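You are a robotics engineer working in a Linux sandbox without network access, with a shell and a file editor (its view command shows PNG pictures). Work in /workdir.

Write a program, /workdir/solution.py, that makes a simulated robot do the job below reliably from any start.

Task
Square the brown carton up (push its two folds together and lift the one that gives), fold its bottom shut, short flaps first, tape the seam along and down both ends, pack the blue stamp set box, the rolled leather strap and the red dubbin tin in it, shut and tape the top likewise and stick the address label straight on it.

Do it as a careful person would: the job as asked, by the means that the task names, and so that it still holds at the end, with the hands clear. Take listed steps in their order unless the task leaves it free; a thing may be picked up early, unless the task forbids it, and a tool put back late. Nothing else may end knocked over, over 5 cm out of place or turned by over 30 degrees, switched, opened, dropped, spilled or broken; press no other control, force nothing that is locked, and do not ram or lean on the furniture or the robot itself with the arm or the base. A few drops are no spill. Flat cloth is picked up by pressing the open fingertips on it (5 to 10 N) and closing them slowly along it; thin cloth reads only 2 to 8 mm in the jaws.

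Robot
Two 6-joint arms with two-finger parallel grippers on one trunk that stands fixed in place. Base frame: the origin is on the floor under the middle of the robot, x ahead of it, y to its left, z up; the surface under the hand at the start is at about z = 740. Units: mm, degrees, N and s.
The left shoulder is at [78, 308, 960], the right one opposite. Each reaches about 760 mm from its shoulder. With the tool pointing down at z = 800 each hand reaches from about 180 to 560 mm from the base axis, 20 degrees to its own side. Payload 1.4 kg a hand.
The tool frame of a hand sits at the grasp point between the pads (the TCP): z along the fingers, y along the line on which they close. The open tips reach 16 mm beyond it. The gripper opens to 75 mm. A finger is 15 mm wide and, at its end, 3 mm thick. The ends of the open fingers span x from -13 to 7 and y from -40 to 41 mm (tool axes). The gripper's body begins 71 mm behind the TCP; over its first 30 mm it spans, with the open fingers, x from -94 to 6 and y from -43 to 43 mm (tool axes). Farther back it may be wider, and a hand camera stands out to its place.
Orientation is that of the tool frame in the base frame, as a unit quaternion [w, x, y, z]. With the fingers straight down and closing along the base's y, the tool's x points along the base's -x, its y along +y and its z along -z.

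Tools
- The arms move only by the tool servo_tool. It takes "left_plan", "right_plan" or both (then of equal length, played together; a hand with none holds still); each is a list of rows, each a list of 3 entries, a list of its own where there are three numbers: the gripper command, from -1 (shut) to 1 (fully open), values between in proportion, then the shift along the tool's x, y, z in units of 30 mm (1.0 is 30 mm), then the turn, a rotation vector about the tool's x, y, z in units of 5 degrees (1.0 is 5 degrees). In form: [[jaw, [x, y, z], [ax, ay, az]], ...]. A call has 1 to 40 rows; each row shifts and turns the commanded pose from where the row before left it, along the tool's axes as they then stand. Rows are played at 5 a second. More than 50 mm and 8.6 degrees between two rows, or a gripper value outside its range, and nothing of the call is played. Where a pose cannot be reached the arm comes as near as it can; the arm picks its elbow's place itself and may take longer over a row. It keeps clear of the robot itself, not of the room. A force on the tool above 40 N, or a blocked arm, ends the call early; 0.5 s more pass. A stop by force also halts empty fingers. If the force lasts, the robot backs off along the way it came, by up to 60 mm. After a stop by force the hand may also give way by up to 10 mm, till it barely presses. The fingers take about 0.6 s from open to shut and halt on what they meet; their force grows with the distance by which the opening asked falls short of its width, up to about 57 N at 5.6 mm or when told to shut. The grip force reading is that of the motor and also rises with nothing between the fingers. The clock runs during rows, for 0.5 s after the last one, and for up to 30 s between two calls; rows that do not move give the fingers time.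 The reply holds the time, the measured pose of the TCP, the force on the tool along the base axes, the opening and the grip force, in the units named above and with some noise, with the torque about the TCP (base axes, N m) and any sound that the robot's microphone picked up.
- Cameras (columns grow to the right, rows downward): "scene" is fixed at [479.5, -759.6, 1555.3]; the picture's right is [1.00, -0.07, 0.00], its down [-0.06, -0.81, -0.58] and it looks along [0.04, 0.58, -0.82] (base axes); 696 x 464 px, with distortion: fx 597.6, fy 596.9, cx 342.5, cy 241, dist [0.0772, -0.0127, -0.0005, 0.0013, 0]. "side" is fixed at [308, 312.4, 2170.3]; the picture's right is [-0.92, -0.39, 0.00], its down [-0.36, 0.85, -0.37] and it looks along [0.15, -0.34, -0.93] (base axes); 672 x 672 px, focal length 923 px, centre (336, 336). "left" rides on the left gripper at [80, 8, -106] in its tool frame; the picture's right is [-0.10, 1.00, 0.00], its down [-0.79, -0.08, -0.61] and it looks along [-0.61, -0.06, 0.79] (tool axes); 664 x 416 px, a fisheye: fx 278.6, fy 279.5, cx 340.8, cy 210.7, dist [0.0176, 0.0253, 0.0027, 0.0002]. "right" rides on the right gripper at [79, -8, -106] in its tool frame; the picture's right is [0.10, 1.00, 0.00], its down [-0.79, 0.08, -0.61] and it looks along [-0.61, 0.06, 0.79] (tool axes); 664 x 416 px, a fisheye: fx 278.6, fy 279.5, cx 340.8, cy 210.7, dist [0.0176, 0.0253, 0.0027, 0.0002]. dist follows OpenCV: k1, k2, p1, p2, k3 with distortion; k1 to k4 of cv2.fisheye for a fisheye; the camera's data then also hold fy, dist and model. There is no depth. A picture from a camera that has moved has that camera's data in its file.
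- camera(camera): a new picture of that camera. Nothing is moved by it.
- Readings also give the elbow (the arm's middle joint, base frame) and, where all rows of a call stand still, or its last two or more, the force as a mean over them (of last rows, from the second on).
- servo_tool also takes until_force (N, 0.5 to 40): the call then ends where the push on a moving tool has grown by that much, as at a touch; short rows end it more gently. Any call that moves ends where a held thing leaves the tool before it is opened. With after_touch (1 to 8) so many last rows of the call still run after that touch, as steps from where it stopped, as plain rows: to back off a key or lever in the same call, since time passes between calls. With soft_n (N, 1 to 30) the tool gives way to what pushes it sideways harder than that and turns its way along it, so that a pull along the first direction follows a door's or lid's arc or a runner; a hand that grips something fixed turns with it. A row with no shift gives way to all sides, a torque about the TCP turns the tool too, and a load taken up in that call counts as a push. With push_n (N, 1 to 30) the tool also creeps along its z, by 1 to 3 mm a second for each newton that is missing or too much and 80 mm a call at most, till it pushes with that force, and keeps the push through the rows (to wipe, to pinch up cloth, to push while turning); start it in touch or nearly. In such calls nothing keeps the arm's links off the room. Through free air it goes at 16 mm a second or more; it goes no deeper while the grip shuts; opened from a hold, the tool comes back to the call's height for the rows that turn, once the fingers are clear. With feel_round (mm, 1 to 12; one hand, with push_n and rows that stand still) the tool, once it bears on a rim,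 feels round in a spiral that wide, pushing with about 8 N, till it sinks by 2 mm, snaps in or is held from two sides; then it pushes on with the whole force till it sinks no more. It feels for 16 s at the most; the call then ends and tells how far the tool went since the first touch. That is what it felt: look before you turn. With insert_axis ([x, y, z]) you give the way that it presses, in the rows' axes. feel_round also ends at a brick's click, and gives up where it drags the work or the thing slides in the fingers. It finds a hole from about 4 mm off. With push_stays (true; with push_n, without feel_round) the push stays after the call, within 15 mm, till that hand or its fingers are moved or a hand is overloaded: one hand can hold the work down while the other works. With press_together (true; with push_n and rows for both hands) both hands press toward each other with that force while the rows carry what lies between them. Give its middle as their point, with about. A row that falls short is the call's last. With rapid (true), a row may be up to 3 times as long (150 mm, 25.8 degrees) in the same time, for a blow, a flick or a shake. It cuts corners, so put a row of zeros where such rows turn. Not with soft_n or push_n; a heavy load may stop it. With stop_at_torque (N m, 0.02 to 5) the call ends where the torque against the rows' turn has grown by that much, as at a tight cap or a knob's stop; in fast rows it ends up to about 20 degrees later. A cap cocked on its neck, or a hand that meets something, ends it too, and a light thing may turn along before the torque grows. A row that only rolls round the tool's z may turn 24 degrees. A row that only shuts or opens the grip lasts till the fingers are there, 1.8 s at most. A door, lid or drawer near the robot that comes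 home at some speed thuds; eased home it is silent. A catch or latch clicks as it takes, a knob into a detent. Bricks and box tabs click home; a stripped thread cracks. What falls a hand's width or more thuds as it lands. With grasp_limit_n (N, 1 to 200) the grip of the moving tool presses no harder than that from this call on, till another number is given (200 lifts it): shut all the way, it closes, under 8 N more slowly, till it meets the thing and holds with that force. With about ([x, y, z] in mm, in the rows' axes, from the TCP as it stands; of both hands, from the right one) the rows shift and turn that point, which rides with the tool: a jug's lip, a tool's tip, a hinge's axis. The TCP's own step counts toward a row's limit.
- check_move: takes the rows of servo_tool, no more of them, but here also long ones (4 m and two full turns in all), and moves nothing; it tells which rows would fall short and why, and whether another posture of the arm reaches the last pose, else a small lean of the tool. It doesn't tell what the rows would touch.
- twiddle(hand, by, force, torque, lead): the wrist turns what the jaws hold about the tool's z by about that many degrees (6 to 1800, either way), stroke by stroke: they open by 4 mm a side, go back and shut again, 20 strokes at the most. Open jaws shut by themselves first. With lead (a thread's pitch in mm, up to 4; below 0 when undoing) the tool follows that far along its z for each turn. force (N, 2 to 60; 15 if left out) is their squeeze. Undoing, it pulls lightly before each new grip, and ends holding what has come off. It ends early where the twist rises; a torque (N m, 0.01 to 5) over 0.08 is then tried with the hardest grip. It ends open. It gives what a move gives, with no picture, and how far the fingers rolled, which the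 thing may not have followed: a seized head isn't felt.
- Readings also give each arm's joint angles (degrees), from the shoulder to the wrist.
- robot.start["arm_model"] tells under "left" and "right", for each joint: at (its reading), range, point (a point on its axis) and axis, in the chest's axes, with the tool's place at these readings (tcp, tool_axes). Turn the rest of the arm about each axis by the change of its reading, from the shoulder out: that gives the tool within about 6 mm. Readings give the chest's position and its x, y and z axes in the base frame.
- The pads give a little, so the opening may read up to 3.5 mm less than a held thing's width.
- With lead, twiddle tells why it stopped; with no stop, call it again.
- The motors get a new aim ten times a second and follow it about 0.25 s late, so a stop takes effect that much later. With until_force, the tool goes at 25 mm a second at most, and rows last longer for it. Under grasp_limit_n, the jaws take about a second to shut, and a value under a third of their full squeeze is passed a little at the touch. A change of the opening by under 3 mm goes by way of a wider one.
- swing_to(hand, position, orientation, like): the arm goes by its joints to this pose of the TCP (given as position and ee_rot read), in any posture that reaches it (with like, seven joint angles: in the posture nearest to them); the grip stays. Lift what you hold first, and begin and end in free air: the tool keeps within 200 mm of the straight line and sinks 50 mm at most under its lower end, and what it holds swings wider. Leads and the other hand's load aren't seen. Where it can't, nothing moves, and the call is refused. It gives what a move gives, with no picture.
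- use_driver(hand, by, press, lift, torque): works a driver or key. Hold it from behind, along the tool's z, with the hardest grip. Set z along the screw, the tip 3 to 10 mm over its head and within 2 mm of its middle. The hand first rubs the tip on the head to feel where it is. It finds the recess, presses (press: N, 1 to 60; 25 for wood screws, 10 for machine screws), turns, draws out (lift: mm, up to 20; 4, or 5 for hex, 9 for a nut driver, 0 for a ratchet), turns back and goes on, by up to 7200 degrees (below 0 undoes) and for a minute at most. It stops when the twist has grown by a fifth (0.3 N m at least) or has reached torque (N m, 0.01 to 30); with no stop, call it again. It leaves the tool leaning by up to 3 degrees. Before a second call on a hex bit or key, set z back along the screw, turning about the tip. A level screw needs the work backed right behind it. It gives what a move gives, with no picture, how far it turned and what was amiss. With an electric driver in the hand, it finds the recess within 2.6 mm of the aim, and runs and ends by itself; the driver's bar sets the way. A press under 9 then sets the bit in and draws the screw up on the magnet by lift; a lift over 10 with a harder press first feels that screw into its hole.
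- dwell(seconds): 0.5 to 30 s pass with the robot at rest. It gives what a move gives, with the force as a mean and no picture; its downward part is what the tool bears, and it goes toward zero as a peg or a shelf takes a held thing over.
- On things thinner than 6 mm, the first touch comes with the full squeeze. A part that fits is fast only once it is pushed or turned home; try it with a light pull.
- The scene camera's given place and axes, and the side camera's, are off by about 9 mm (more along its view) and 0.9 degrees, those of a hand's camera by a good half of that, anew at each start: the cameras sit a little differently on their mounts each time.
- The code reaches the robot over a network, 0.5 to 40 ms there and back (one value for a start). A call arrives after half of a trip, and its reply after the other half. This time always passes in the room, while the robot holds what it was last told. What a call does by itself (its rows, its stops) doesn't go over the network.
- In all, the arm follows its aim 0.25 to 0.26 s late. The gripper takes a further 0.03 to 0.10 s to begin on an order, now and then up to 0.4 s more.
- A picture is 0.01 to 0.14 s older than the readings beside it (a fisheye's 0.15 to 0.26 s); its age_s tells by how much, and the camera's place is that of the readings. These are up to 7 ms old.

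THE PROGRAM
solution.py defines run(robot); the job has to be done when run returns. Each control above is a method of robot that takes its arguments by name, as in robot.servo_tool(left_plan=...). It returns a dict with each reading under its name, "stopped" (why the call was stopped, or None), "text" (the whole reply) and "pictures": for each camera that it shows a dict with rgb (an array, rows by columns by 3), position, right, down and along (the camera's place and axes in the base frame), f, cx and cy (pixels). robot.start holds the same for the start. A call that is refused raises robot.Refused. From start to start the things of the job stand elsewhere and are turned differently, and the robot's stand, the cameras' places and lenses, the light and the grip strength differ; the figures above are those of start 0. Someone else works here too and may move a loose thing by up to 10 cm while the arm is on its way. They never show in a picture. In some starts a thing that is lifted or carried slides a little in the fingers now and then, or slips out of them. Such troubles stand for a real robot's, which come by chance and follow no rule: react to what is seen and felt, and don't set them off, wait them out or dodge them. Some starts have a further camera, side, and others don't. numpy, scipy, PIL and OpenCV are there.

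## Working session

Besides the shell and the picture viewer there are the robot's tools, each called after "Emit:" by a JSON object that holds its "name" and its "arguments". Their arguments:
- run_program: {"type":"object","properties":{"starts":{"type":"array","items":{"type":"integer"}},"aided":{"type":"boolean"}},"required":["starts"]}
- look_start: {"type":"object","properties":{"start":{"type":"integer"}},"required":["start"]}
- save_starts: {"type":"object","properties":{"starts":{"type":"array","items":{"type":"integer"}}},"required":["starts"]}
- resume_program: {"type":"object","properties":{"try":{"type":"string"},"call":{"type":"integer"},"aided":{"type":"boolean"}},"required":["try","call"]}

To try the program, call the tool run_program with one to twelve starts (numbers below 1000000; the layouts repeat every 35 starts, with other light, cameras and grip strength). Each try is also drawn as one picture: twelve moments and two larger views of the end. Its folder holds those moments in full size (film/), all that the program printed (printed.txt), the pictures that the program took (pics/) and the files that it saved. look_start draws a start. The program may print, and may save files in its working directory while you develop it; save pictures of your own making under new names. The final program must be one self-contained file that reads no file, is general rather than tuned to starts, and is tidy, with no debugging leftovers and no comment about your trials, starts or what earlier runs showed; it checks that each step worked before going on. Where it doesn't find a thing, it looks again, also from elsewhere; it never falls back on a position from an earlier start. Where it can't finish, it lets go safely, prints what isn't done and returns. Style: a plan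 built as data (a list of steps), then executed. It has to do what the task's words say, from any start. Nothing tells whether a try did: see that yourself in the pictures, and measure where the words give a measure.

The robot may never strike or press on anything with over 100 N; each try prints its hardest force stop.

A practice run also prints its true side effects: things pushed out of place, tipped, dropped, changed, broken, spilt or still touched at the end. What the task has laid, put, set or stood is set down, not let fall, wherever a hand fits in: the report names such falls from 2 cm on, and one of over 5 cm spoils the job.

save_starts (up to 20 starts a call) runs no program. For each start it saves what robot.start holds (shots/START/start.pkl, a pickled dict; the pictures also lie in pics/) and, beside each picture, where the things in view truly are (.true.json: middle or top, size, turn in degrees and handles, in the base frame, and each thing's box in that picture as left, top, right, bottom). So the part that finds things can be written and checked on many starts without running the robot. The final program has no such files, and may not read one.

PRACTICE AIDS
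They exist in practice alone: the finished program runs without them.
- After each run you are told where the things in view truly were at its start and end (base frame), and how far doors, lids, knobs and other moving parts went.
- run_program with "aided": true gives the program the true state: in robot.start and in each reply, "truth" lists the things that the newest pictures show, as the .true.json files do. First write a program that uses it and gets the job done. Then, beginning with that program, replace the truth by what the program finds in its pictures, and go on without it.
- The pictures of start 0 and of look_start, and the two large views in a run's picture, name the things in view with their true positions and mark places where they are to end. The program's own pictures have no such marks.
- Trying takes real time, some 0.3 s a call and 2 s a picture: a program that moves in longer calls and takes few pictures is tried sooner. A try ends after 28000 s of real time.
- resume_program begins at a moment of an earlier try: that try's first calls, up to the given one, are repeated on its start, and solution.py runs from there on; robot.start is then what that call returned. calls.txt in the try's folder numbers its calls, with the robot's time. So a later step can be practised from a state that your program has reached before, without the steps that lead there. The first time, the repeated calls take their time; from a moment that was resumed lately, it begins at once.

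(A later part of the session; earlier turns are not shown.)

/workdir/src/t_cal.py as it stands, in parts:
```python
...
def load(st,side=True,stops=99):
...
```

```bash
cd /workdir && cat src/g_job.py src/h_plan.py src/z_dev.py
```

```text
from f_job import *
# ------------------------------------------------------------------------------------------ folding and taping

FAR, LEFT, NEAR, RIGHT = range(4)
TOP = HINGES[FAR] + 2


def on_flap(box, side, fold, depth, along, hand, force):
    """The pose and the push of a hand whose fingertip bears on an upper flap, or is 12 mm off it without force."""
    flap = turn(Z, 90 * side) @ shift((WIDE, LONG)[side % 2], along, HINGES[side]) @ turn(Y, -fold)
    return box @ pose(apply(flap, (3 if force else 15, 0, depth))) @ hand, (-force * (box @ flap)[:3, 0], origin(inv(hand)))


def press(job, touches, **options):
    job.rig.move({arm: T for arm, (T, _) in touches.items()}, {arm: push for arm, (_, push) in touches.items()}, **options)


def has_arrived(arm, within):
    return abs(origin(arm.here)[2] - origin(arm.goal)[2]) < within


def fold_shut(job):
    """Folds the short flaps, then the long ones, and leaves the left hand holding them down.

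    The left jaws straddle the far flap: one finger keeps the left flap down while both bend the far flap over it.
    """
    rig, left, right = job.rig, job.left, job.right
    job.find_carton()
    box = job.frame('carton')

    def fork(fold, force, across=21, opening=75):
        return on_flap(box, LEFT, fold, 47, -across, aim(-90, 71) @ shift(-5, opening / 2 + 2, -15), force)

    def shorts(fold, force):
        hand = aim(28 + 0.17 * fold, 48 + 0.11 * fold, 6) @ BY_TIP
        return {left: fork(fold, force), right: on_flap(box, RIGHT, fold, 50, 30, hand, force)}

    def near(fold, force):
        return on_flap(box, NEAR, fold, 62, -28, aim(18, 62 - 0.3 * fold, 38) @ BY_TIP, force)

    def astride(fold, force):
        return on_flap(box, FAR, fold, 50, 76, aim(-90, 74 - 0.2 * fold) @ shift(-3, -39, -15), force)

    def folded(*folds):
        job.note('carton', np.r_[job.places['carton'][:3], 0, folds])
    for (arm, (T, _)), opening in zip(shorts(0, 0).items(), (75, 0)):
        rig.travel(arm, pose(box[:3, 1] * (25 if arm is left else -20)) @ T, opening)
    press(job, shorts(0, 0), settle=1)
    for fold, force in ((0, 0.2), (25, 2.5), (50, 4), (72, 4.5), (95, 4)):
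        press(job, shorts(fold, force), step=6)
    require(has_arrived(left, 8) and has_arrived(right, 8), 'the short flaps are not down')
    press(job, {left: fork(94, 3.5, WIDE - 7, 10)}, openings={left: 10}, rows=9)
    hinge = box @ shift(WIDE, 0, HINGES[FAR])
    rig.move({left: hinge @ turn(Y, -np.linspace(12, 48, 4)) @ inv(hinge) @ left.goal})
    folded(42, 90, 0, 90)
    rig.move({right: shift(z=22) @ right.goal}, {right: NO_FORCE})
    rig.travel(right, pose(-20 * box[:3, 0]) @ near(0, 0)[0])
    for fold, force in ((0, 0.2), (25, 2), (50, 4), (72, 4.5), (90, 12)):
        press(job, {right: near(fold, force)}, step=6)
    require(has_arrived(right, 9), 'the near flap is not down')
    rig.move({left: shift(z=16) @ left.goal}, {left: NO_FORCE}, openings={left: 36})
    rig.move({left: left.goal @ shift(z=-110)}, step=20)
    folded(20, 90, 90, 90)
    job.search('carton', [study(v) for v in rig.look(left, right)], job.places['carton'], (20, 20, 12, 0, 25, 0, 0, 0))
    box, rest = job.frame('carton'), job.places['carton'][4 + FAR]
    rig.travel(left, astride(rest, 0)[0] @ shift(z=-70), 75)
    for fold, force in ((rest, 0), (rest + 18, 3), (62, 5), (77, 6), (90, 12)):
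        press(job, {left: astride(fold, force)}, step=7)
    rig.move({right: shift(z=30) @ right.goal}, {right: NO_FORCE, left: -13 * Z})
    folded(90, 90, 90, 90)
    require(has_arrived(left, 9), 'the long flaps are not down')


# The roller's way: place along the seam, height over the top, the gun's lean, and its push along and up.
TAPE_START = [(-165, -55, -15, 0, 0), (-146, -55, -15, 0, 0)]
TAPE_FIRST_HALF = [(-136, -55, -15, 6, 0), (-136, -12, -15, 6, 0), (-137, 3, -14, 1.5, 0), (-131, 15, -10, 0.5, 0),
                   (-112, 14, -5, 0, -2), (-104, 12, 0, 0, -6), (-10, 12, 8, 0, -6)]
TAPE_SECOND_HALF = [(105, 12, 35, 0, -6), (124, 13, 42, 0, -2), (136, 9, 46, -0.5, -0.5), (138, -10, 48, -2, 0),
                    (136, -16, 48, -6, 0), (136, -55, 48, -6, 0)]
TAPE_CUT = [(138, -55, 30, -4, 0), (142, -55, 15, -3, 0), (175, -45, 10, 0, 0), (180, 50, 10, 0, 0)]


def tape_seam(job):
    rig, left, right = job.rig, job.left, job.right

    def roller(along, height, lean, forward, upward):
        box, grasp = job.frame('carton'), job.grasp[right]
        gun = box @ shift(0, along, TOP + height) @ turn(X, -lean) @ turn(Y, -90) @ turn(Z, 180) @ pose(-ROLLER)
        return gun @ grasp, (box[:3, :3] @ (0, forward, upward), apply(inv(grasp), ROLLER))

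    def roll(way):
        rig.heard = ''
        for stop in way:
            press(job, {right: roller(*stop)}, step=6)
        return rig.heard
    job.watch(right, origin(job.frame('carton')), 330, 45)
    job.find('carton', [right], reach=(20, 20, 8, 0, 0, 0, 0, 0))
    take_gun(job, TAPING_GRASPS)
    rig.travel(right, roller(*TAPE_START[0])[0], step=30)
    check_gun(job)
    press(job, {right: roller(*TAPE_START[1])}, settle=3)
    require(roll(TAPE_FIRST_HALF).count('rip') > 3, 'the tape has not taken')
    box = job.frame('carton')
    hold = box @ shift(66, 78, TOP + 3) @ aim(-112, 61, -42) @ BY_TIP
    rig.move({left: [shift(z=30) @ left.goal, shift(z=30) @ hold]}, {left: NO_FORCE}, openings={left: 0})
    rig.move({left: hold}, {left: -14 * Z}, step=6)
    require(roll(TAPE_SECOND_HALF).count('rip') > 4, 'the tape has not been laid to the end')
    require('snap' in roll(TAPE_CUT), 'the tape is not cut')
    rig.move({left: shift(z=40) @ hold}, {left: NO_FORCE})
    lay_gun(job, GUN_STAND)


# ----------------------------------------------------------------------------------------------------- packing

# For each of the goods: the height of the grasp over its foot, its berth across and along the carton, the hand's tilt there.
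BERTHS = {'stamp set box': (27, 35, 0, 0), 'leather strap': (23, -33, -30, 10), 'dubbin tin': (30, -33, 30, -10)}
CARTON_FLOOR = TABLE + 8


def footing(job, name):
    """The height of what a thing stands on."""
    on_tray = (np.abs(apply(inv(job.frame('tray')), origin(job.frame(name)))[:2]) < 80).all()
    return TABLE + 4 * on_tray


def ways_to_pick(job, name, tilts):
    """Paths down onto a thing, and what each costs."""
    x, y, yaw = job.places[name]
    turns, tilt = every(yaw + np.array([90, 270]) if name == 'stamp set box' else np.arange(0, 360, 15), tilts)
    heights = footing(job, name) + BERTHS[name][0] + np.array([85, 40, 0])
    return shift(x, y, heights) @ aim(turns, tilt)[:, None], np.abs(tilt) / 3 + np.abs(wrap(turns)) / 20


def pick(job, arm, name, tilts):
    rig = job.rig

    def way_in():
        paths, cost = ways_to_pick(job, name, tilts)
        return paths[rig.choose(arm, paths, cost, opening=75, ignore=[name, 'tray', 'table'])]
    job.approach(name, [arm], lambda: rig.travel(arm, way_in()[0], 75))
    path = way_in()
    rig.move({arm: path[1]}, step=20, settle=1)
    rig.move({arm: path[2]}, settle=1)
    rig.jaws({arm: 0}, force=20)
    require(42 < arm.width < 57, f'the {name} is not in the hand')
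    job.grasp[arm] = inv(job.frame(name) @ shift(z=footing(job, name))) @ path[2]
    arm.held = carry(inv(job.grasp[arm]), np.array([(0, y, 20, 30) for y in ((-32, 0, 32) if name == 'stamp set box' else (0,))]))
    del rig.room[name]
    rig.move({arm: path[0]}, step=15)


def set_down(job, arm, name):
    """Opens the jaws on a thing that they have brought down to its place."""
    require(arm.width > 40, f'the {name} has slipped out')
    arm.held = NOTHING
    job.rig.jaws({arm: arm.width + 12})


def hand_over(job, name):
    """The left hand stands a thing on the table where the right one can take it."""
    rig, left, right = job.rig, job.left, job.right
    rig.travel(right, REST[right.name])
    pick(job, left, name, (0, 15, 30))
    spots = spot(*every(np.arange(job.table_edge + 45, 480, 20), np.arange(-120, 81, 20), TABLE, np.arange(0, 360, 30)))
    paths = shift(z=np.array([70, 0.5])) @ (spots @ job.grasp[left])[:, None]
    fetch = shift(z=np.array([85, 0]) + BERTHS[name][0]) @ (spots @ aim(90, BERTHS[name][3]))[:, None]
    raise Failed('todo')
from g_job import *
# --------------------------------------------------------------------------------------------------- the plan

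PLAN = [
    ('find the things', survey),
    ('square the carton up', square_up),
    ('lay the tape gun ready', park_gun),
    ('stand the carton bottom up', turn_over, WORK),
    ('fold the bottom shut', fold_shut),
    ('tape the bottom', tape_seam),
    ('lay the carton on its side', turn_over, TURNING),
    ('stand the carton upright', turn_over, WORK),
    ('pack the stamp set box', pack, 'stamp set box'),
    ('pack the leather strap', pack, 'leather strap'),
    ('pack the dubbin tin', pack, 'dubbin tin'),
    ('fold the top shut', fold_shut),
    ('tape the top', tape_seam),
    ('put the tape gun back', return_gun),
]
from h_plan import *
import pickle, sys, types, base64, zlib, contextlib, traceback, time
np.set_printoptions(precision=1, suppress=True, linewidth=200)
def I(v): return ','.join(str(int(round(x))) for x in v)
class Tap:
    def __init__(s, robot, n):
        s.r, s.start, s.Refused, s.n, s.truth, s.t = robot, robot.start, robot.Refused, n, {}, 0
    def __getattr__(s, name):
        def call(**k):
            r = getattr(s.r, name)(**k); s.n += 1; s.t = r.get('time', s.t)
            if name == 'camera': s.truth.update({t['name']: t for t in r.get('truth', [])})
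            else: s.last = r
            if r.get('heard'): print('   ', s.n, 'heard', r['heard'])
            return r
        return call
LOG, FITS, STATES = [], [], {}
def tell(tap):
    out = []
    for k, t in sorted(tap.truth.items()):
        if 'now' in t:
            if abs(t['now']) > 2 and k[13:] not in ('back wall', 'right wall'): out.append(''.join(w[:2 if w == 'back' else 1] for w in k.split()[2:]) + '=%d' % t['now'])
        elif k == 'brown carton': out.append(f"{I(t['centre'])} y{t['yaw']:.0f} t{t['tilt']}")
    return ' '.join(out)
def pack_view(v):
    d = {k: getattr(v, k) for k in ('name', 'given', 'T', 'focal', 'centre', 'fisheye', 'dist', 'posture', 'arms', 'n')}
    d['png'] = cv2.imencode('.png', v.rgb)[1]; return d
def instrument():
    look, search, play, evidence = Rig.look, Job.search, Rig.play, Shape.evidence
    def look2(s, *a, **k):
        s.robot.truth = {}; V = look(s, *a, **k)
        for i, v in enumerate(V): v.n = s.robot.n - len(V) + 1 + i; LOG.append({**pack_view(v), 'truth': dict(s.robot.truth)})
        return V
    def evidence2(s, x, views):
        e = evidence(s, x, views); FITS.append((s, x, [v.n for v in views], e))
        if isinstance(s, Held): print('  held', views[0].n, x, I(np.array(e) * 100))
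        return e
    def search2(s, name, *a, **k):
        ok = search(s, name, *a, **k); f = FITS[-1]
        print('  see', s.rig.robot.n, name, I(f[1]), 'ev', I(np.array(f[3]) * 100), '' if ok else 'NO', *(['|', tell(s.rig.robot)] if name == 'carton' else [])); return ok
    def play2(s, paths, *a, **k):
        try: play(s, paths, *a, **k)
        finally:
            if TRACE[0] <= s.step <= TRACE[1] and hasattr(s.robot, 'r') and 'last' in s.robot.__dict__:
                who = [f for f in traceback.extract_stack()[:-1] if f.name not in ('move', 'jaws', '<lambda>')][-1]
                if who.name not in ('settle', 'travel', 'survey'):
                    n = s.robot.n
                    if FILM:
                        fixed, s.fixed = s.fixed, {c: x for c, x in s.fixed.items() if c in FILM}; s.look(); s.fixed = fixed
                    print('   ', n, who.name[:9], *[f"{a.name[0]} e{I(change(a.goal, a.here))} F{I(s.robot.last[a.name + '_ft_force'])} w{a.width:.0f}" for a in paths], *(['|', tell(s.robot)] if FILM else []))
    Rig.look, Job.search, Rig.play, Shape.evidence = look2, search2, play2, evidence2
def peek(job):
    rig=job.rig; fixed, rig.fixed = rig.fixed, {'scene': rig.fixed['scene']}; rig.look(); rig.fixed = fixed; return rig.robot.truth
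def register():
    m = sys.modules['sol'] = types.ModuleType('sol'); m.__dict__.update(globals())
    for c in list(globals().values()):
        if isinstance(c, type) and c.__module__ == Failed.__module__ and c is not Failed: c.__module__ = 'sol'
def run(robot):
    register(); instrument()
    with open('out.txt', 'w', buffering=1) as f, contextlib.redirect_stdout(f):
        if STATE:
            first, n, job = pickle.loads(zlib.decompress(base64.b64decode(STATE))); job.rig.robot = Tap(robot, n); job.shapes.update(SHAPES)
        else: first, job = 0, Job(Tap(robot, 0))
        tap = job.rig.robot
        try:
            for k, (name, step, *args) in list(enumerate(PLAN))[first:LAST + 1]:
                job.rig.step = k
                if RETRY: attempt(job, name, step, args)
                else: step(job, *args)
                job.rig.wait(0.5); job.rig.robot = None; STATES[k + 1] = tap.n, pickle.dumps((k + 1, tap.n, job)); job.rig.robot = tap
                print(f'DONE {k} {name} call {tap.n} t={tap.t:.0f}')
        except Exception as e:
            print('FAIL', tap.n, repr(e), [f'{f.name}:{f.lineno}' for f in traceback.extract_tb(e.__traceback__)[1:]])
            job.rig.look(*job.rig.arms)
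    pickle.dump((LOG, FITS), open('log.pkl', 'wb')); pickle.dump(STATES, open('states.pkl', 'wb'))
```

```bash
cd /workdir && cat src/e_see.py src/build.py src/dry.py src/dry_extra.py src/dryall.sh src/out.sh src/show.py src/opt.py src/lib.py
```

```text
from d_cal import *
# ------------------------------------------------------------------------------------------------- perception
# A thing is found by moving its model until its edges lie on edges, and its marks on their colours, in all views.

ALONG = np.linspace(0.08, 0.92, 6)[:, None]


def study(view):
    """Adds to a view where no arm hides the scene, where each colour is, and its edges, coarse and fine."""
    logs = np.log(blur(view.rgb.astype(np.float32), 0.7) + 6)
    warm, yellow = blur(logs[..., 0] - logs[..., 1], 0.8), blur(logs[..., 1] - logs[..., 2], 0.8)
    light = logs[..., 1] - np.percentile(logs[..., 1], 85)
    grey = np.abs(warm) + np.abs(yellow) < 0.22
    near = np.zeros(warm.shape, np.uint8)
    for ball in view.arms:
        way = ball[:3] - origin(view.T)
        if norm(way) > ball[3] + 35 and unit(way) @ view.T[:3, 2] > 0.3:
            radius = np.arcsin((ball[3] + 14) / norm(way)) * view.focal[0] * 1.1
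            cv2.circle(near, [int(u) for u in view.project(ball[:3])[0]], int(radius), 1, -1)
    hidden = (near > 0) & ((np.abs(yellow) < 0.2) & (np.abs(warm) < 0.35) | (light < -1.7)) | (view.rgb.max(-1) < 14)
    view.open = 1 - cv2.dilate(hidden.astype(np.float32), np.ones((5, 5)))
    colours = {'red': (warm > 0.4) & (warm - 2.2 * yellow > 0.2), 'blue': warm + yellow < -0.45,
               'leather': (warm > 0.42) & (warm - yellow > 0.12) & (warm - 2.2 * yellow < 0.05),
               'white': grey & (light > -0.15), 'dark': grey & (light < -0.35), 'amber': yellow - warm > 0.3,
               'tan': (warm > 0.05) & (yellow > 0.2) & (warm - yellow < 0.12)}
    texture = blur(np.abs(blur(warm + yellow, 1.5) - blur(warm + yellow, 4)), 4)
    colours['card'] = colours['tan'] & (texture < 0.0085)
    view.colours = {name: (where.astype(np.float32) - 0.4) * view.open for name, where in colours.items()}
    view.edges = []
    for sigma in (3.0, 0.9):
        smooth = blur(logs * view.open[..., None], sigma) / (blur(view.open, sigma)[..., None] + 1e-4)
        slope = np.stack(np.gradient(smooth, axis=(1, 0)), -1) * view.open[..., None, None]
        usual = np.moveaxis(slope[view.colours['tan'] > 0][::5], -1, 1).reshape(-1, 3)
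        whiten = np.eye(3)
        for _ in range(4 if len(usual) > 100 else 0):
            size = norm(usual @ whiten.T)
            whiten = np.linalg.inv(np.linalg.cholesky(np.cov(usual[size <= np.percentile(size, 85)].T) + 1e-9 * np.eye(3)))
        slope = (whiten.astype(np.float32) @ slope).reshape(warm.shape + (6,))
        slope /= (blur(norm(slope), 3 * sigma) + 3)[..., None]
        view.edges.append([np.ascontiguousarray(slope[..., k::2]) for k in (0, 1)])
    return view


def strokes(*corners, length=45):
    """A line through the corners, cut into strokes of a few points each."""
    found = []
    for a, b in zip(np.array(corners[:-1], float), np.array(corners[1:], float)):
        stops = np.linspace(a, b, max(round(norm(b - a) / length), 1) + 1)
        found += [p + ALONG * (q - p) for p, q in zip(stops, stops[1:])]
    return np.array(found)


def rim(half_x, half_y, z, x=0, y=0):
    return strokes(*vec(x + half_x * np.array([1, 1, -1, -1, 1]), y + half_y * np.array([1, -1, -1, 1, 1]), z))


def circle(radius, z, x=0, y=0, count=8):
    angles = np.arange(count) * 360 / count
    return vec(x + radius * cos(angles), y + radius * sin(angles), z)


def ring(*where):
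    return circle(*where, count=48).reshape(8, 6, 3)


def patch(xs, ys, z):
    return vec(*every(xs, ys), z)


class Shape:
    """A rigid thing on the table, placed by (x, y, yaw). Marks are (colour, weight, points); bounds are pairs of corners."""

    def __init__(self, edges, marks, *bounds, level=0):
        self.edges, self.marks, self.bounds, self.level = np.concatenate(edges), marks, bounds, level
        self.owners = np.zeros(len(self.edges), int)

    def frame(self, x):
        return spot(x[..., 0], x[..., 1], self.level, x[..., 2])

    def parts(self, x):
        return self.frame(x)[..., None, :, :]

    def blocks(self, x):
        return [block(self.frame(x), *corners) for corners in zip(self.bounds[::2], self.bounds[1::2])]

    def showing(self, x, view):
        return np.ones(self.edges.shape[:2])

    def outline(self, x):
        T = self.parts(x)[..., self.owners, :, :]
        return self.edges @ np.swapaxes(T[..., :3, :3], -1, -2) + origin(T)[..., None, :]

    def edge_fit(self, outline, view, scale, showing):
        """How strong an edge the view shows along each stroke."""
        uv, seen = view.project(outline)
        way = unit(uv[..., -1, :] - uv[..., 0, :])
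        pixels = uv.astype(np.float32).reshape(len(uv), -1, 2)
        gx, gy = (np.einsum('nes,nesc->nec', seen * showing, cv2.remap(g, pixels, None, cv2.INTER_LINEAR).reshape(seen.shape + (3,)))
                  for g in view.edges[scale])
        return (norm(gx * way[..., 1:] - gy * way[..., :1]) / len(ALONG)) ** 1.5

    def colour_fit(self, x, view):
        T = self.frame(x)
        return sum(weight * np.multiply(*view.sample(view.colours[colour], apply(T, points))).mean(-1)
                   for colour, weight, points in self.marks)

    def fit(self, views, guess, reach, tries=400):
        """The best place within reach of the guess, found by breeding the best of many random ones."""
        random, guess, reach = np.random.default_rng(1), np.array(guess, float), np.array(reach, float)
        pool = np.r_[[guess], guess + random.uniform(-1, 1, (tries, len(guess))) * reach]
        for scale, keep, widest, rounds in ((0, 30, 1.0, 4), (0, 10, 0.5, 3), (1, 8, 0.3, 4), (1, 4, 0.1, 4)):
            showing = [self.showing(pool[0], view) for view in views]

            def score(x):
                outline = self.outline(x)
                edges = sum(self.edge_fit(outline[:, s.any(1)], v, scale, s[s.any(1)]).sum(-1) for v, s in zip(views, showing))
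                return edges + sum(self.colour_fit(x, v) for v in views) - (((x - guess) / (reach + 1e-9)) ** 2).sum(-1)
            scores = score(pool)
            for _ in range(rounds):
                best = np.argsort(-scores)[:keep]
                size = widest * 0.04 ** random.random((120, 1)) * (random.random((120, len(guess))) < 0.5)
                young = pool[random.choice(best, 120)] + random.normal(size=size.shape) * size * reach
                young = np.clip(young, guess - reach, guess + reach)
                pool, scores = np.r_[pool[best], young], np.r_[scores[best], score(young)]
            pool = pool[np.argsort(-scores)[:40]]
        return pool[0]

    def evidence(self, x, views):
        """The share of the visible strokes that lie on edges, and how much of the colours' full score is reached."""
        hits = count = colour = full = 1e-6
        outline = self.outline(x[None])
        for view in views:
            showing = self.showing(x, view)
            plain = (np.multiply(*view.sample(view.open, outline[0])) * showing).mean(-1) > 0.8
            hits += (self.edge_fit(outline, view, 1, showing)[0] > 0.6)[plain].sum()
            count += plain.sum()
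            colour += np.sum(self.colour_fit(x[None], view))
            for _, weight, points in self.marks:
                full += max(0.6 * weight, -0.4 * weight) * np.multiply(*view.sample(view.open, apply(self.frame(x[None]), points))).mean()
        return hits / (count + 1), colour / (full + 2)


class Held(Shape):
    """A thing in the jaws, placed by how far it has slid along the tool's x and z and turned between the pads."""

    def __init__(self, shape, tool, grasp):
        vars(self).update(vars(shape), tool=tool, grasp=grasp)

    def frame(self, x):
        return self.tool @ shift(x[..., 0], 0, x[..., 1]) @ turn(Y, x[..., 2]) @ inv(self.grasp)


def drum(colour, radius, top):
    marks = [(colour, 30, circle(radius - 8, top)), (colour, -30, circle(radius + 11, top))]
    return Shape([ring(radius, top)], marks, (-radius, -radius, TABLE), (radius, radius, top))


SHAPES = {
    'flat carton': Shape([rim(137, 206, 751, 0, -84)] + [strokes((52 * k, y, 753), (137 * k, y, 753)) for k in (1, -1) for y in (-44, -50)],
                         [('card', 60, patch((-110, -20, 20, 110), np.linspace(-265, 95, 6), 751))], (-137, -290, TABLE), (137, 122, 754)),
    'tape gun': Shape([ring(37, 26, 37, 11), ring(53, 26, 37, 11), rim(65, 10.5, 14, -88, -16.5)],
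                      [('red', 30, circle(27, 26, 37, 11)), ('red', 40, patch(np.linspace(-140, -35, 6), (-22, -11), 10)),
                       ('red', -20, circle(46, 26, 37, 11))], (-154, -28, -29), (-20, -5, 18), (-10, -38, -29), (85, 60, 29),
                      (85, -62, -29), (154, 0, 29), level=769),
    'stamp set box': Shape([rim(25, 55, 780)], [('blue', 40, patch((-19, 19), (-49, -35, 35, 49), 780))], (-25, -55, TABLE), (25, 55, 780)),
    'dubbin tin': drum('red', 25, 784),
    'leather strap': drum('leather', 25.5, 776),
    'tray': Shape([rim(89, 84, 753)], [('tan', -40, patch((-75, 0, 75), (-70, 0, 70), 748)), ('dark', 20, rim(80, 75, 748)[:, 2])],
                  (-90, -85, TABLE), (90, 85, 753)),
    'label': Shape([rim(57, 38, 815)], [('white', 40, patch((-20, 15, 50), (-30, 0, 30), 815)),
                                        ('dark', 40, np.r_[patch((-15, 20, 50), (-48, 48), 815), patch(68, (-25, 25), 815)])],
                   (-36, -60, TABLE), (86, 60, 815)),
}


LONG, WIDE, FLAP = 122.0, 87.0, 86.0  # half the carton's length and width between the walls' middles, a flap's depth
HINGES = np.array([51.0, 47, 51, 47])  # from the walls' middle to the far, left, near and right flaps' hinges


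class Carton(Shape):
    """The opened carton, placed by (x, y, yaw, shear, and how far its far, left, near and right upper flaps are folded).

    Its frame lies amid the walls with y along the seam. It stands with one end up, or lies with its axis along x.
    Its other end, the lower or farther one, has straight flaps or is shut.
    """

    def __init__(self, lying, shut):
        self.lying, self.shut, self.marks = lying, shut, ()
        self.level = TABLE + (WIDE + 2 if lying else 53 if shut else 137)
        self.halves = np.r_[vec(2, [LONG, WIDE] * 2, HINGES), vec(2, [LONG - 1, WIDE - 3] * 4, FLAP / 2)]
        rims = [rim(half[1] + 1, half[2], 2)[..., [2, 0, 1]] for half in self.halves]
        self.edges = np.concatenate(rims)
        self.owners = np.repeat(np.arange(12), [len(r) for r in rims])

    def parts(self, x):
        shear = x[..., 3:4]
        across = vec(cos(shear), -sin(shear), 0)
        middles = WIDE * across * [[1], [0], [-1], [0]] + LONG * Y * [[0], [1], [0], [-1]]
        frame = self.frame(x)[..., None, :, :]
        if self.lying:
            frame = frame @ shift(z=WIDE * (cos(shear) - 1)) @ turn(Y, -90)
        walls = frame @ pose(middles) @ turn(Z, np.array([0, 90, 180, 270]) + heading(across) * [0, 1, 0, 1])
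        upper = walls @ shift(z=HINGES) @ turn(Y, -x[..., 4:]) @ shift(z=FLAP / 2)
        lower = walls @ turn(X, 180) @ shift(z=HINGES) @ turn(Y, -90 * self.shut) @ shift(z=FLAP / 2)
        return np.concatenate([walls, upper, lower], -3)

    def blocks(self, x):
        return list(zip(self.parts(x), self.halves))

    def showing(self, x, view):
        """Which points no other panel hides. Straight creases hardly show."""
        points, frames = self.outline(x).reshape(-1, 3), inv(self.parts(x))
        local, eye = apply(frames, points), apply(frames, origin(view.T))[:, None]
        t = local[..., :1] / (local[..., :1] - eye[..., :1] + 1e-9)
        through = (np.abs(local + t * (eye - local))[..., 1:] < self.halves[:, None, 1:] + 2).all(-1)
        behind = through & (t[..., 0] > 0) & (t[..., 0] < 1) & (np.abs(local[..., 0]) > 3)
        level = np.abs(np.diff(self.edges[:, :2, 2]))[:, 0] < 1e-6
        is_wall, outward = self.owners < 4, self.edges[:, 0, 2] > 0
        upper = np.where(is_wall, outward, self.owners < 8)
        fold = np.where(upper, x[4 + self.owners % 4], 90 * self.shut)
        crease = level & (is_wall & (fold < 25) | ~is_wall & ~outward)
        return ~behind.any(0).reshape(self.edges.shape[:2]) * ~crease[:, None] * 1.0
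# build.py [final] [from=RUN[.START]:STEP] [last=K] [trace=a-b] [film=scene,side] [retry=1]
import sys,re,pickle,base64,glob,zlib
A=dict(a.partition('=')[::2] for a in sys.argv[1:])
mods=['a_geo','b_cam','c_rig','d_cal','e_see','f_job','g_job','h_plan']+([] if 'final' in A else ['z_dev'])
t='\n\n'.join(re.sub(r'^from \w+ import \*\n','',open(f'/workdir/src/{m}.py').read(),flags=re.M) for m in mods)
if 'exp' in A: t+='\n'+open(f"/workdir/src/x_{A['exp']}.py").read()+f"\nPLAN[{A['from'].split(':')[1]}:]=[('exp',exp)]\n"
if 'final' not in A:
    state=None
    if 'from' in A:
        r,k=A['from'].split(':'); r,_,s=r.partition('.'); d=glob.glob(f'/workdir/runs/{int(r):03d}_start{s or "*"}')[0]
        n,b=pickle.load(open(d+'/states.pkl','rb'))[int(k)]; state=base64.b64encode(zlib.compress(b)); print('resume',d.split('/')[-1],n)
    t+=f"\nSTATE={state!r}\nLAST={A.get('last',99)}\nTRACE={tuple(map(int,A.get('trace','-1--1'.replace('-1--1','99-99')).split('-')))}\nFILM={A.get('film','')!r}\nRETRY={A.get('retry',0)}\n"
open('/workdir/solution.py','w').write(t); compile(t,'solution.py','exec')
# dry.py START.. : the plan on a kinematic stand-in with perfect sight
from lib import *
sys.path.insert(0,'/workdir/dev'); from lay import truth
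import traceback,time
class Fake:
    class Refused(Exception): pass
    def __init__(s,st):
        s.start=pickle.load(open(f'/workdir/shots/{st}/start.pkl','rb')); s.t=0
        s.T={h:Arm(h,s.start).reading for h in('left','right')}; s.w={h:75 for h in s.T}
    def out(s):
        d={'stopped':None,'heard':'rip, '*12+'snap'}; s.t+=.5
        for h,T in s.T.items():
            x,y,z,w=Rotation.from_matrix(T[:3,:3]).as_quat(); d.update({h+'_position':T[:3,3],h+'_ee_rot':[w,x,y,z],h+'_width':s.w[h]})
        return d
    def servo_tool(s,**k):
        for h in s.T:
            for j,p,r in k.get(h+'_plan',[]):
                assert norm(np.array(p))<50/30 and norm(np.array(r))<8.6/5 and -1<=j<=1
                s.T[h]=s.T[h]@nudge(np.eye(4),np.r_[np.array(p)*30,np.array(r)*5]); s.w[h]=(j+1)*37.5
        s.t+=max(len(k.get(h+'_plan',[])) for h in s.T)/5
        return s.out()
    def dwell(s,seconds): s.t+=seconds-.5; return s.out()
def layout(st):
    P=pickle.load(open('/workdir/src/layouts.pkl','rb'))[st%35]; return P
def search(s,name,views,guess,reach,tries=0):
    s.note(name,s.places.get(name,s.lay.get(name))); return True
Job.search=search; Rig.look=lambda s,*a,**k:[]; S.calibrate=lambda *a:[99]; S.STIFFNESS=S.STIFFNESS*1e4; S.FRICTION=S.FRICTION*0
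HARD=('reach','room','free way')
def req(c,m):
    if not c and any(h in m for h in HARD): raise Failed(m)
S.require=req
exec(open('/workdir/src/dry_extra.py').read())
choose=Rig.choose; play=Rig.play; V='v' in sys.argv
def choose2(s,arm,paths,cost=0,**c):
    k=choose(s,arm,paths,cost,**c); f=traceback.extract_stack()[-2]
    if V and f.name!='watch': print('    choose',f.name,arm.name,k,'of',len(paths),'ease',round(s.rate(arm,paths[k:k+1],**c)[0]))
    return k
def play2(s,paths,*a,**k):
    f=[f for f in traceback.extract_stack()[:-1] if f.name not in('move','jaws','settle')][-1]
    Q={arm:arm.joints(np.array(p)) for arm,p in paths.items()}; B={arm:arm.balls(Q.get(arm),arm.opening) for arm in s.arms}
    for arm,q in Q.items():
        for key,val in (('slack',arm.chain.slack(q).min()),('arms',off_balls(B[arm],B[s.other(arm)]).min()),('room',off_blocks(B[arm][:,-16:],[b for n,g in s.room.items() if n!='carton' for b in g]).min())):
            if val<s.worst.get(key,(99,))[0]: s.worst[key]=(round(val),arm.name[0],f.lineno)
    play(s,paths,*a,**k)
Rig.choose=choose2; Rig.play=play2
for st in [int(a) for a in sys.argv[1:] if a.isdigit()]:
    r=Fake(st); job=Job(r); job.lay=layout(st); o=[]; t0=time.time()
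    try:
        for k,(name,step,*args) in enumerate(PLAN):
            job.rig.worst={}; step(job,*args); w=job.rig.worst
            if V: print(k,name,round(r.t),w)
            o+=[f'{k}:{n}{v}' for n,v in w.items() if v[0]<{'slack':1,'arms':8,'room':3}[n]]
        print(st,'ok',round(r.t),'s cpu',round(time.time()-t0),*o)
    except Exception as e: print(st,'FAIL',k,repr(e),[f'{f.name}:{f.lineno}' for f in traceback.extract_tb(e.__traceback__)[1:] if f.name[-1]!='2'],*o)
S.check_gun=lambda job:None
cd /workdir; (python3 src/dry.py $(seq 0 17) > /tmp/o1 2>&1 & python3 src/dry.py $(seq 18 34) >/tmp/o2 2>&1; wait); cat /tmp/o1 /tmp/o2 | grep -vE "cpu [0-9]+$" | sed "s/'move:[0-9]*', 'play:[0-9]*', //; s/, 'req:[0-9]*'//; s/'//g" | cut -c1-170 | head -${1:-14}; cat /tmp/o1 /tmp/o2 | grep -c " ok "
cd /workdir; date +%T; n=$(ls runs | tail -1 | cut -c1-3); for d in runs/${R:-$n}_*; do echo $d; cut -c1-${W:-200} $d/out.txt | grep -E "${G:-.}" | tail -${T:-200}; done; [ -n "$1" ] && python3 src/show.py - "$@"; true
# show.py RUN cols width [cams] [a-b | n,n,..] [at=x,y,z,r] [raw]
from lib import *
if os.path.exists('v/a.png'): os.remove('v/a.png')
ims=[];ns=[]
for run in sys.argv[1].split('+'):
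    L,F=logs(run); sel=list(L); at=None
    for a in sys.argv[4:]:
        if a=='raw': F=[]
        elif a[:3]=='at=': at=np.array(a[3:].split(','),float)
        elif a[:5]=='last=': sel=sel[-int(a[5:]):]
        elif a[0].isalpha(): sel=[n for n in sel if L[n]['name'] in a]
        elif '-' in a: lo,hi=map(int,a.split('-')); sel=[n for n in sel if lo<=n<=hi]
        else: sel=[int(n) for n in a.split(',')]
    for n in sel:
        v=unpack(L[n]); im=draw(v,[f[:2] for f in {(type(f[0]),len(f[0].edges)):f for f in F if n in f[2]}.values()])
        if at is not None:
            uv=v.project(at[:3])[0]; r=int(at[3]*v.focal[0]/norm(at[:3]-origin(v.T))); im=cv2.getRectSubPix(im,(2*r,int(1.6*r)),tuple(map(float,uv)))
        elif v.name=='side': im=im[110:-110]
        ims.append(im); ns.append(n)
mont(ims,'v/a.png',int(sys.argv[2]),int(sys.argv[3]),ns)
from lib import *
class R0: start=pickle.load(open('/workdir/shots/1/start.pkl','rb'))
rig=Rig(R0); left,right=rig.arms
for a in rig.arms: a.flaws=USUAL_FLAWS
CART=[Carton(False,False),Carton(False,True)]
def place(f): return np.r_[WORK,0,f]
def flap(c,k,a):
    f=np.zeros(4); f[k]=a; return c.parts(place(f))[4+k]@shift(z=-FLAP/2)
def es(f,x0,sig,lo=-np.inf,hi=np.inf,it=50,n=300,seed=0):
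    r=np.random.default_rng(seed); m=np.array(x0,float); s=np.ones_like(m)*sig; best=(-1e9,m)
    for i in range(it):
        P=np.clip(m+r.normal(size=(n,)+m.shape)*s,lo,hi); v=f(P); o=np.argsort(-v)[:n//8]
        if v[o[0]]>best[0]: best=(v[o[0]],P[o[0]])
        s=.7*s+.3*np.sqrt(((P[o]-m)**2).mean(0)); m=P[o].mean(0)
    return best
def meas(arm,T,opening,c,folds,touch,other,nt=2):
    q=arm.joints(T); b=arm.balls(q,opening); B=c.blocks(place(folds))
    rest=[x for i,x in enumerate(B) if i not in touch]+FURNITURE['table']+FURNITURE['shelf']+FURNITURE['board']
    g1=off_blocks(b,rest).min(-1); g2=off_blocks(b[...,nt:,:],[B[i] for i in touch]).min(-1) if touch else g1
    g3=off_balls(b,other).min(-1) if other is not None else g1*0+99
    return np.stack([arm.chain.slack(q),g1,g2,g3],-1)
def soft(M): return -(np.exp(-np.clip(M,-60,99)/np.array([5,6,4,9]))*[1,1,.4,1]).sum(-1)
import sys,glob,pickle,os
sys.path.insert(0,'/workdir')
import solution as S
from solution import *
from mont import mont
S.register()
def rundir(r):
    if r=='-': return max(glob.glob('/workdir/runs/*'))
    r,_,s=r.partition('.'); return glob.glob(f'/workdir/runs/{int(r):03d}_start{s or "*"}')[0]
def unpack(d):
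    v=View.__new__(View); v.__dict__.update(d); v.rgb=cv2.imdecode(d['png'],1); return v
def logs(r):
    L,F=pickle.load(open(rundir(r)+'/log.pkl','rb')); return {d['n']:d for d in L},F
def state(r,k): return pickle.loads(pickle.load(open(rundir(r)+'/states.pkl','rb'))[k][1])[2]
def draw(v,fits):
    im=v.rgb[...,::-1].copy()
    for s,x in fits:
        uv,ok=v.project(s.outline(x)); ok&=s.showing(x,v)>0
        for p in uv[ok][::2]: cv2.circle(im,tuple(int(a) for a in np.round(p*8)),7,(0,255,0),-1,cv2.LINE_AA,3)
    return im
```

```bash
cd /workdir && cat src/o5.py; cat start0/pics/000_scene.true.json 2>/dev/null | head -c 100; cat shots/1/pics/000_scene.true.json | python3 -c "
import json,sys
for t in json.load(sys.stdin): print(t)" | cut -c1-420; ls runs | tail -5
```

```text
from o1 import *
c=CART[1]; HB={'blue':np.array([(x,y,12,18) for x in(-40,0,40) for y in(-10,10)],float),'round':np.array([(0,0,12,31.)])}
for name,n,s in(('blue',33,0),('round',-33,-30),('round',-33,30)):
    right.held=HB[name]; H=np.array([0,45,95,145,195.])
    def M(P):
        P=P.reshape(len(P),5,5).copy(); P[:,0,0]=n; P[:,0,1]=s; P[:,0,2]=0
        if name=='blue': P[:,0,4]=np.clip(P[:,0,4],-6,6)
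        t=np.linspace(0,4,13); i=np.minimum(t.astype(int),3); f=(t-i)[:,None]; Q=P[:,i]*(1-f)+P[:,i+1]*f; h=np.interp(t,range(5),H)
        T=B(c)@shift(Q[...,0],Q[...,1],-17+h)@turn(Y,-Q[...,2])@aim(-90+Q[...,4],Q[...,3])
        q=right.joints(T); b=right.balls(q,58)
        return right.chain.slack(q),off_blocks(b,c.blocks(place([0]*4))[:8]).min(-1),P
    def f(P):
        a,g,P=M(P); return -(np.exp(-np.maximum(a,-50)/5)+np.exp(-g/7)).sum(1)-(np.diff(P,axis=1)**2).sum((1,2))/3000
    x0=np.array([(n*(1-k/4),s*(1-k/4),7*k,0,0) for k in range(5)]).ravel()
    v,P=es(f,x0,7,it=45,n=200); a,g,P=M(P[None]); print(name,round(v,1),'slack',I(a[0]),'gap',I(g[0]),'|',*map(I,P[0]))
time_s
things
036_start1
037_start1
038_start1
039_start1
040_start1
```

View /workdir/start0/pics/000_scene.png

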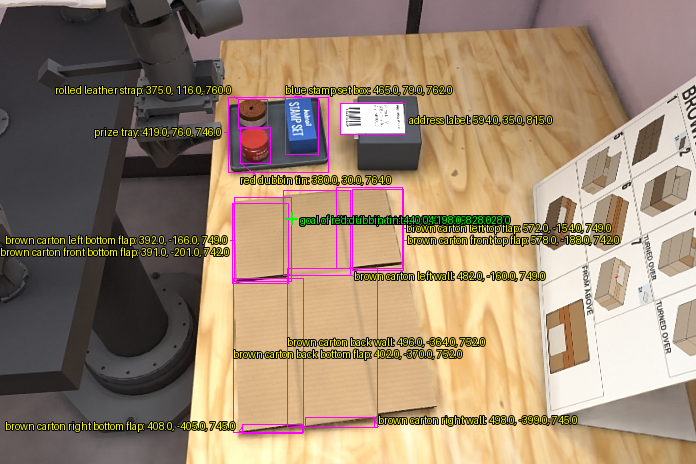

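```bash
cd /workdir && python3 -c "
import json,sys
for t in json.load(open('shots/1/pics/000_scene.true.json'))['things']:
    if 'flap' not in t['name'] and 'wall' not in t['name']: print(t)" | cut -c1-400; python3 - <<'E'
import pickle,numpy as np
P=pickle.load(open('/workdir/src/layouts.pkl','rb'))
print(list(P[0]))
for s in range(35):
    print(s,*[','.join(str(int(v)) for v in P[s][k]) for k in ('flat carton','tape gun','tray','label')])
E
cat runs/040_start1/out.txt | tail -5; cat runs/039_start1/out.txt | tail -12 | cut -c1-200
```

```text
{'name': 'brown carton', 'centre': [424.0, -41.0, 742.0], 'size': [240.0, 101.0, 4.0], 'yaw': -84.0, 'tilt': 0, 'foot_top_z': [740.0, 743.0]}
{'name': 'blue stamp set box', 'centre': [429.0, 225.0, 762.0], 'size': [110.0, 50.0, 36.0], 'yaw': -90.0, 'tilt': 0, 'foot_top_z': [744.0, 780.0], 'box': [258, 152, 295, 198]}
{'name': 'brown carton inside', 'top': [380.0, -46.0, 828.0], 'size': [228.0, 158.0], 'yaw': -84.0}
{'name': 'rolled leather strap', 'centre': [341.0, 268.0, 760.0], 'size': [52.0, 52.0, 32.0], 'yaw': -90.0, 'tilt': 0, 'foot_top_z': [744.0, 776.0], 'box': [217, 158, 244, 183]}
{'name': 'red dubbin tin', 'centre': [341.0, 182.0, 764.0], 'size': [51.0, 51.0, 40.0], 'yaw': -90.0, 'tilt': 0, 'foot_top_z': [744.0, 784.0], 'box': [224, 178, 253, 208]}
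{'name': 'address label', 'centre': [537.0, 193.0, 815.0], 'size': [76.0, 114.0, 0.0], 'yaw': -89.0, 'tilt': 0, 'foot_top_z': [814.0, 816.0], 'box': [297, 137, 361, 166]}
['flat carton', 'tape gun', 'stamp set box', 'dubbin tin', 'leather strap', 'tray', 'label']
0 484,-195,4 480,-610,-10 419,76,4 594,35,-3
1 424,-41,6 487,-452,10 383,225,0 537,193,1
2 387,-133,20 438,-509,-4 323,127,1 488,91,6
3 524,-115,5 558,-538,-21 483,175,0 645,162,-4
4 477,-133,-12 526,-549,12 414,109,5 630,118,-15
5 424,-45,0 439,-438,-7 366,208,2 570,238,-27
6 437,-105,-5 517,-502,17 375,126,0 566,91,-10
7 481,-113,20 494,-548,-9 413,178,2 632,158,-13
8 476,-83,1 576,-478,-3 426,154,-1 626,178,-2
9 419,-134,5 521,-561,11 374,111,0 580,79,3
10 481,-21,-18 490,-390,-6 433,225,0 605,215,7
11 438,-179,-7 454,-628,-17 381,69,-2 552,37,12
12 434,-118,-16 500,-475,-27 370,172,-3 559,151,-38
13 475,-114,8 528,-500,-8 420,122,-6 596,82,-3
14 385,-134,-2 380,-518,-1 330,106,1 532,84,1
15 485,-168,-12 499,-581,8 432,118,0 606,110,18
16 518,-211,4 540,-620,-25 482,69,-1 686,65,21
17 433,-236,1 489,-616,23 365,10,6 552,23,2
18 378,-141,0 427,-545,-20 324,116,0 509,85,0
19 527,-202,-17 577,-600,7 468,67,7 624,72,-2
20 478,-173,10 530,-639,-12 433,75,0 625,37,1
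21 530,-219,-11 559,-611,-13 475,55,-3 665,54,25
22 421,-222,-12 474,-607,6 374,57,-1 580,70,-15
23 529,-81,-7 580,-445,-12 473,155,7 666,140,-24
24 469,-106,-5 490,-553,-1 433,125,0 640,95,-21
25 522,-31,-2 565,-445,20 468,204,-3 673,169,-7
26 469,-97,-5 494,-445,-10 419,166,-4 600,163,-11
27 431,-134,2 508,-475,-2 364,110,-6 565,87,23
28 420,-227,11 498,-592,-8 369,17,5 560,1,-16
29 537,-165,9 615,-560,27 460,69,-2 684,35,-21
30 428,-244,-15 471,-634,19 368,11,1 581,16,-8
31 375,-132,5 415,-574,18 309,100,-1 536,76,-7
32 382,-183,-3 429,-549,1 331,52,-1 504,73,-8
33 476,-141,6 525,-569,-11 426,118,4 605,125,8
34 437,-187,5 467,-570,-22 363,61,-3 571,86,-36
DONE 1 exp call 67 t=105
    335 turn_over l e0,1,3,0,0,0 F-1,2,2 w75 r e-2,2,-1,1,0,0 F3,-2,-1 w75 | 425,-278,876 y-53 t90 babf=90 fbf=90 lbf=90 lw=87 rbf=90
    340 turn_over l e1,1,0,1,0,0 F-2,3,2 w75 r e3,-2,0,-1,0,0 F5,-4,0 w75 | 425,-274,876 y-54 t90 babf=90 fbf=90 lbf=90 lw=87 rbf=90
    343 turn_over l e2,4,0,1,0,1 F-9,16,1 w75 r e-3,2,0,0,1,0 F12,-16,2 w73 | 423,-271,878 y-56 t90 babf=90 fbf=90 lbf=89 lw=87 rbf=89
    346 turn_over l e-2,6,-5,3,-1,-1 F-8,16,2 w75 r e-2,8,9,2,0,1 F11,-16,8 w73 | 441,-249,954 y-56 t140 babf=90 batf=6 fbf=90 lbf=89 lw=87 rbf=89
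    349 turn_over l e12,-6,27,-4,-4,0 F-12,32,13 w75 r e16,3,25,3,-6,1 F13,-25,19 w73 | 446,-251,954 y-60 t143 babf=90 batf=6 fbf=90 lbf=89 ltf=-2 lw=87 rbf=89
    352 turn_over l e1,-2,10,-1,-1,-1 F0,1,0 w75 r e4,0,2,0,0,0 F-1,0,1 w75 | 488,-218,916 y-61 t180 babf=90 fbf=90 lbf=89 lw=87
    355 turn_over l e0,0,0,0,0,0 F1,-1,-2 w75 r e0,2,-1,-1,0,0 F-3,2,0 w75 | 488,-218,915 y-62 t180 babf=90 fbf=90 lbf=89 lw=87
  see 364 carton 494,-217,28,-3,0,2,6,0 ev 66,0  | 488,-218,915 y-62 t180 fbf=90 lw=87 rbf=89
DONE 6 lay the carton on its side call 365 t=359
FAIL 365 Failed('the right hand has no room to work') ['turn_over:1075', 'choose:451', 'require:22']
```

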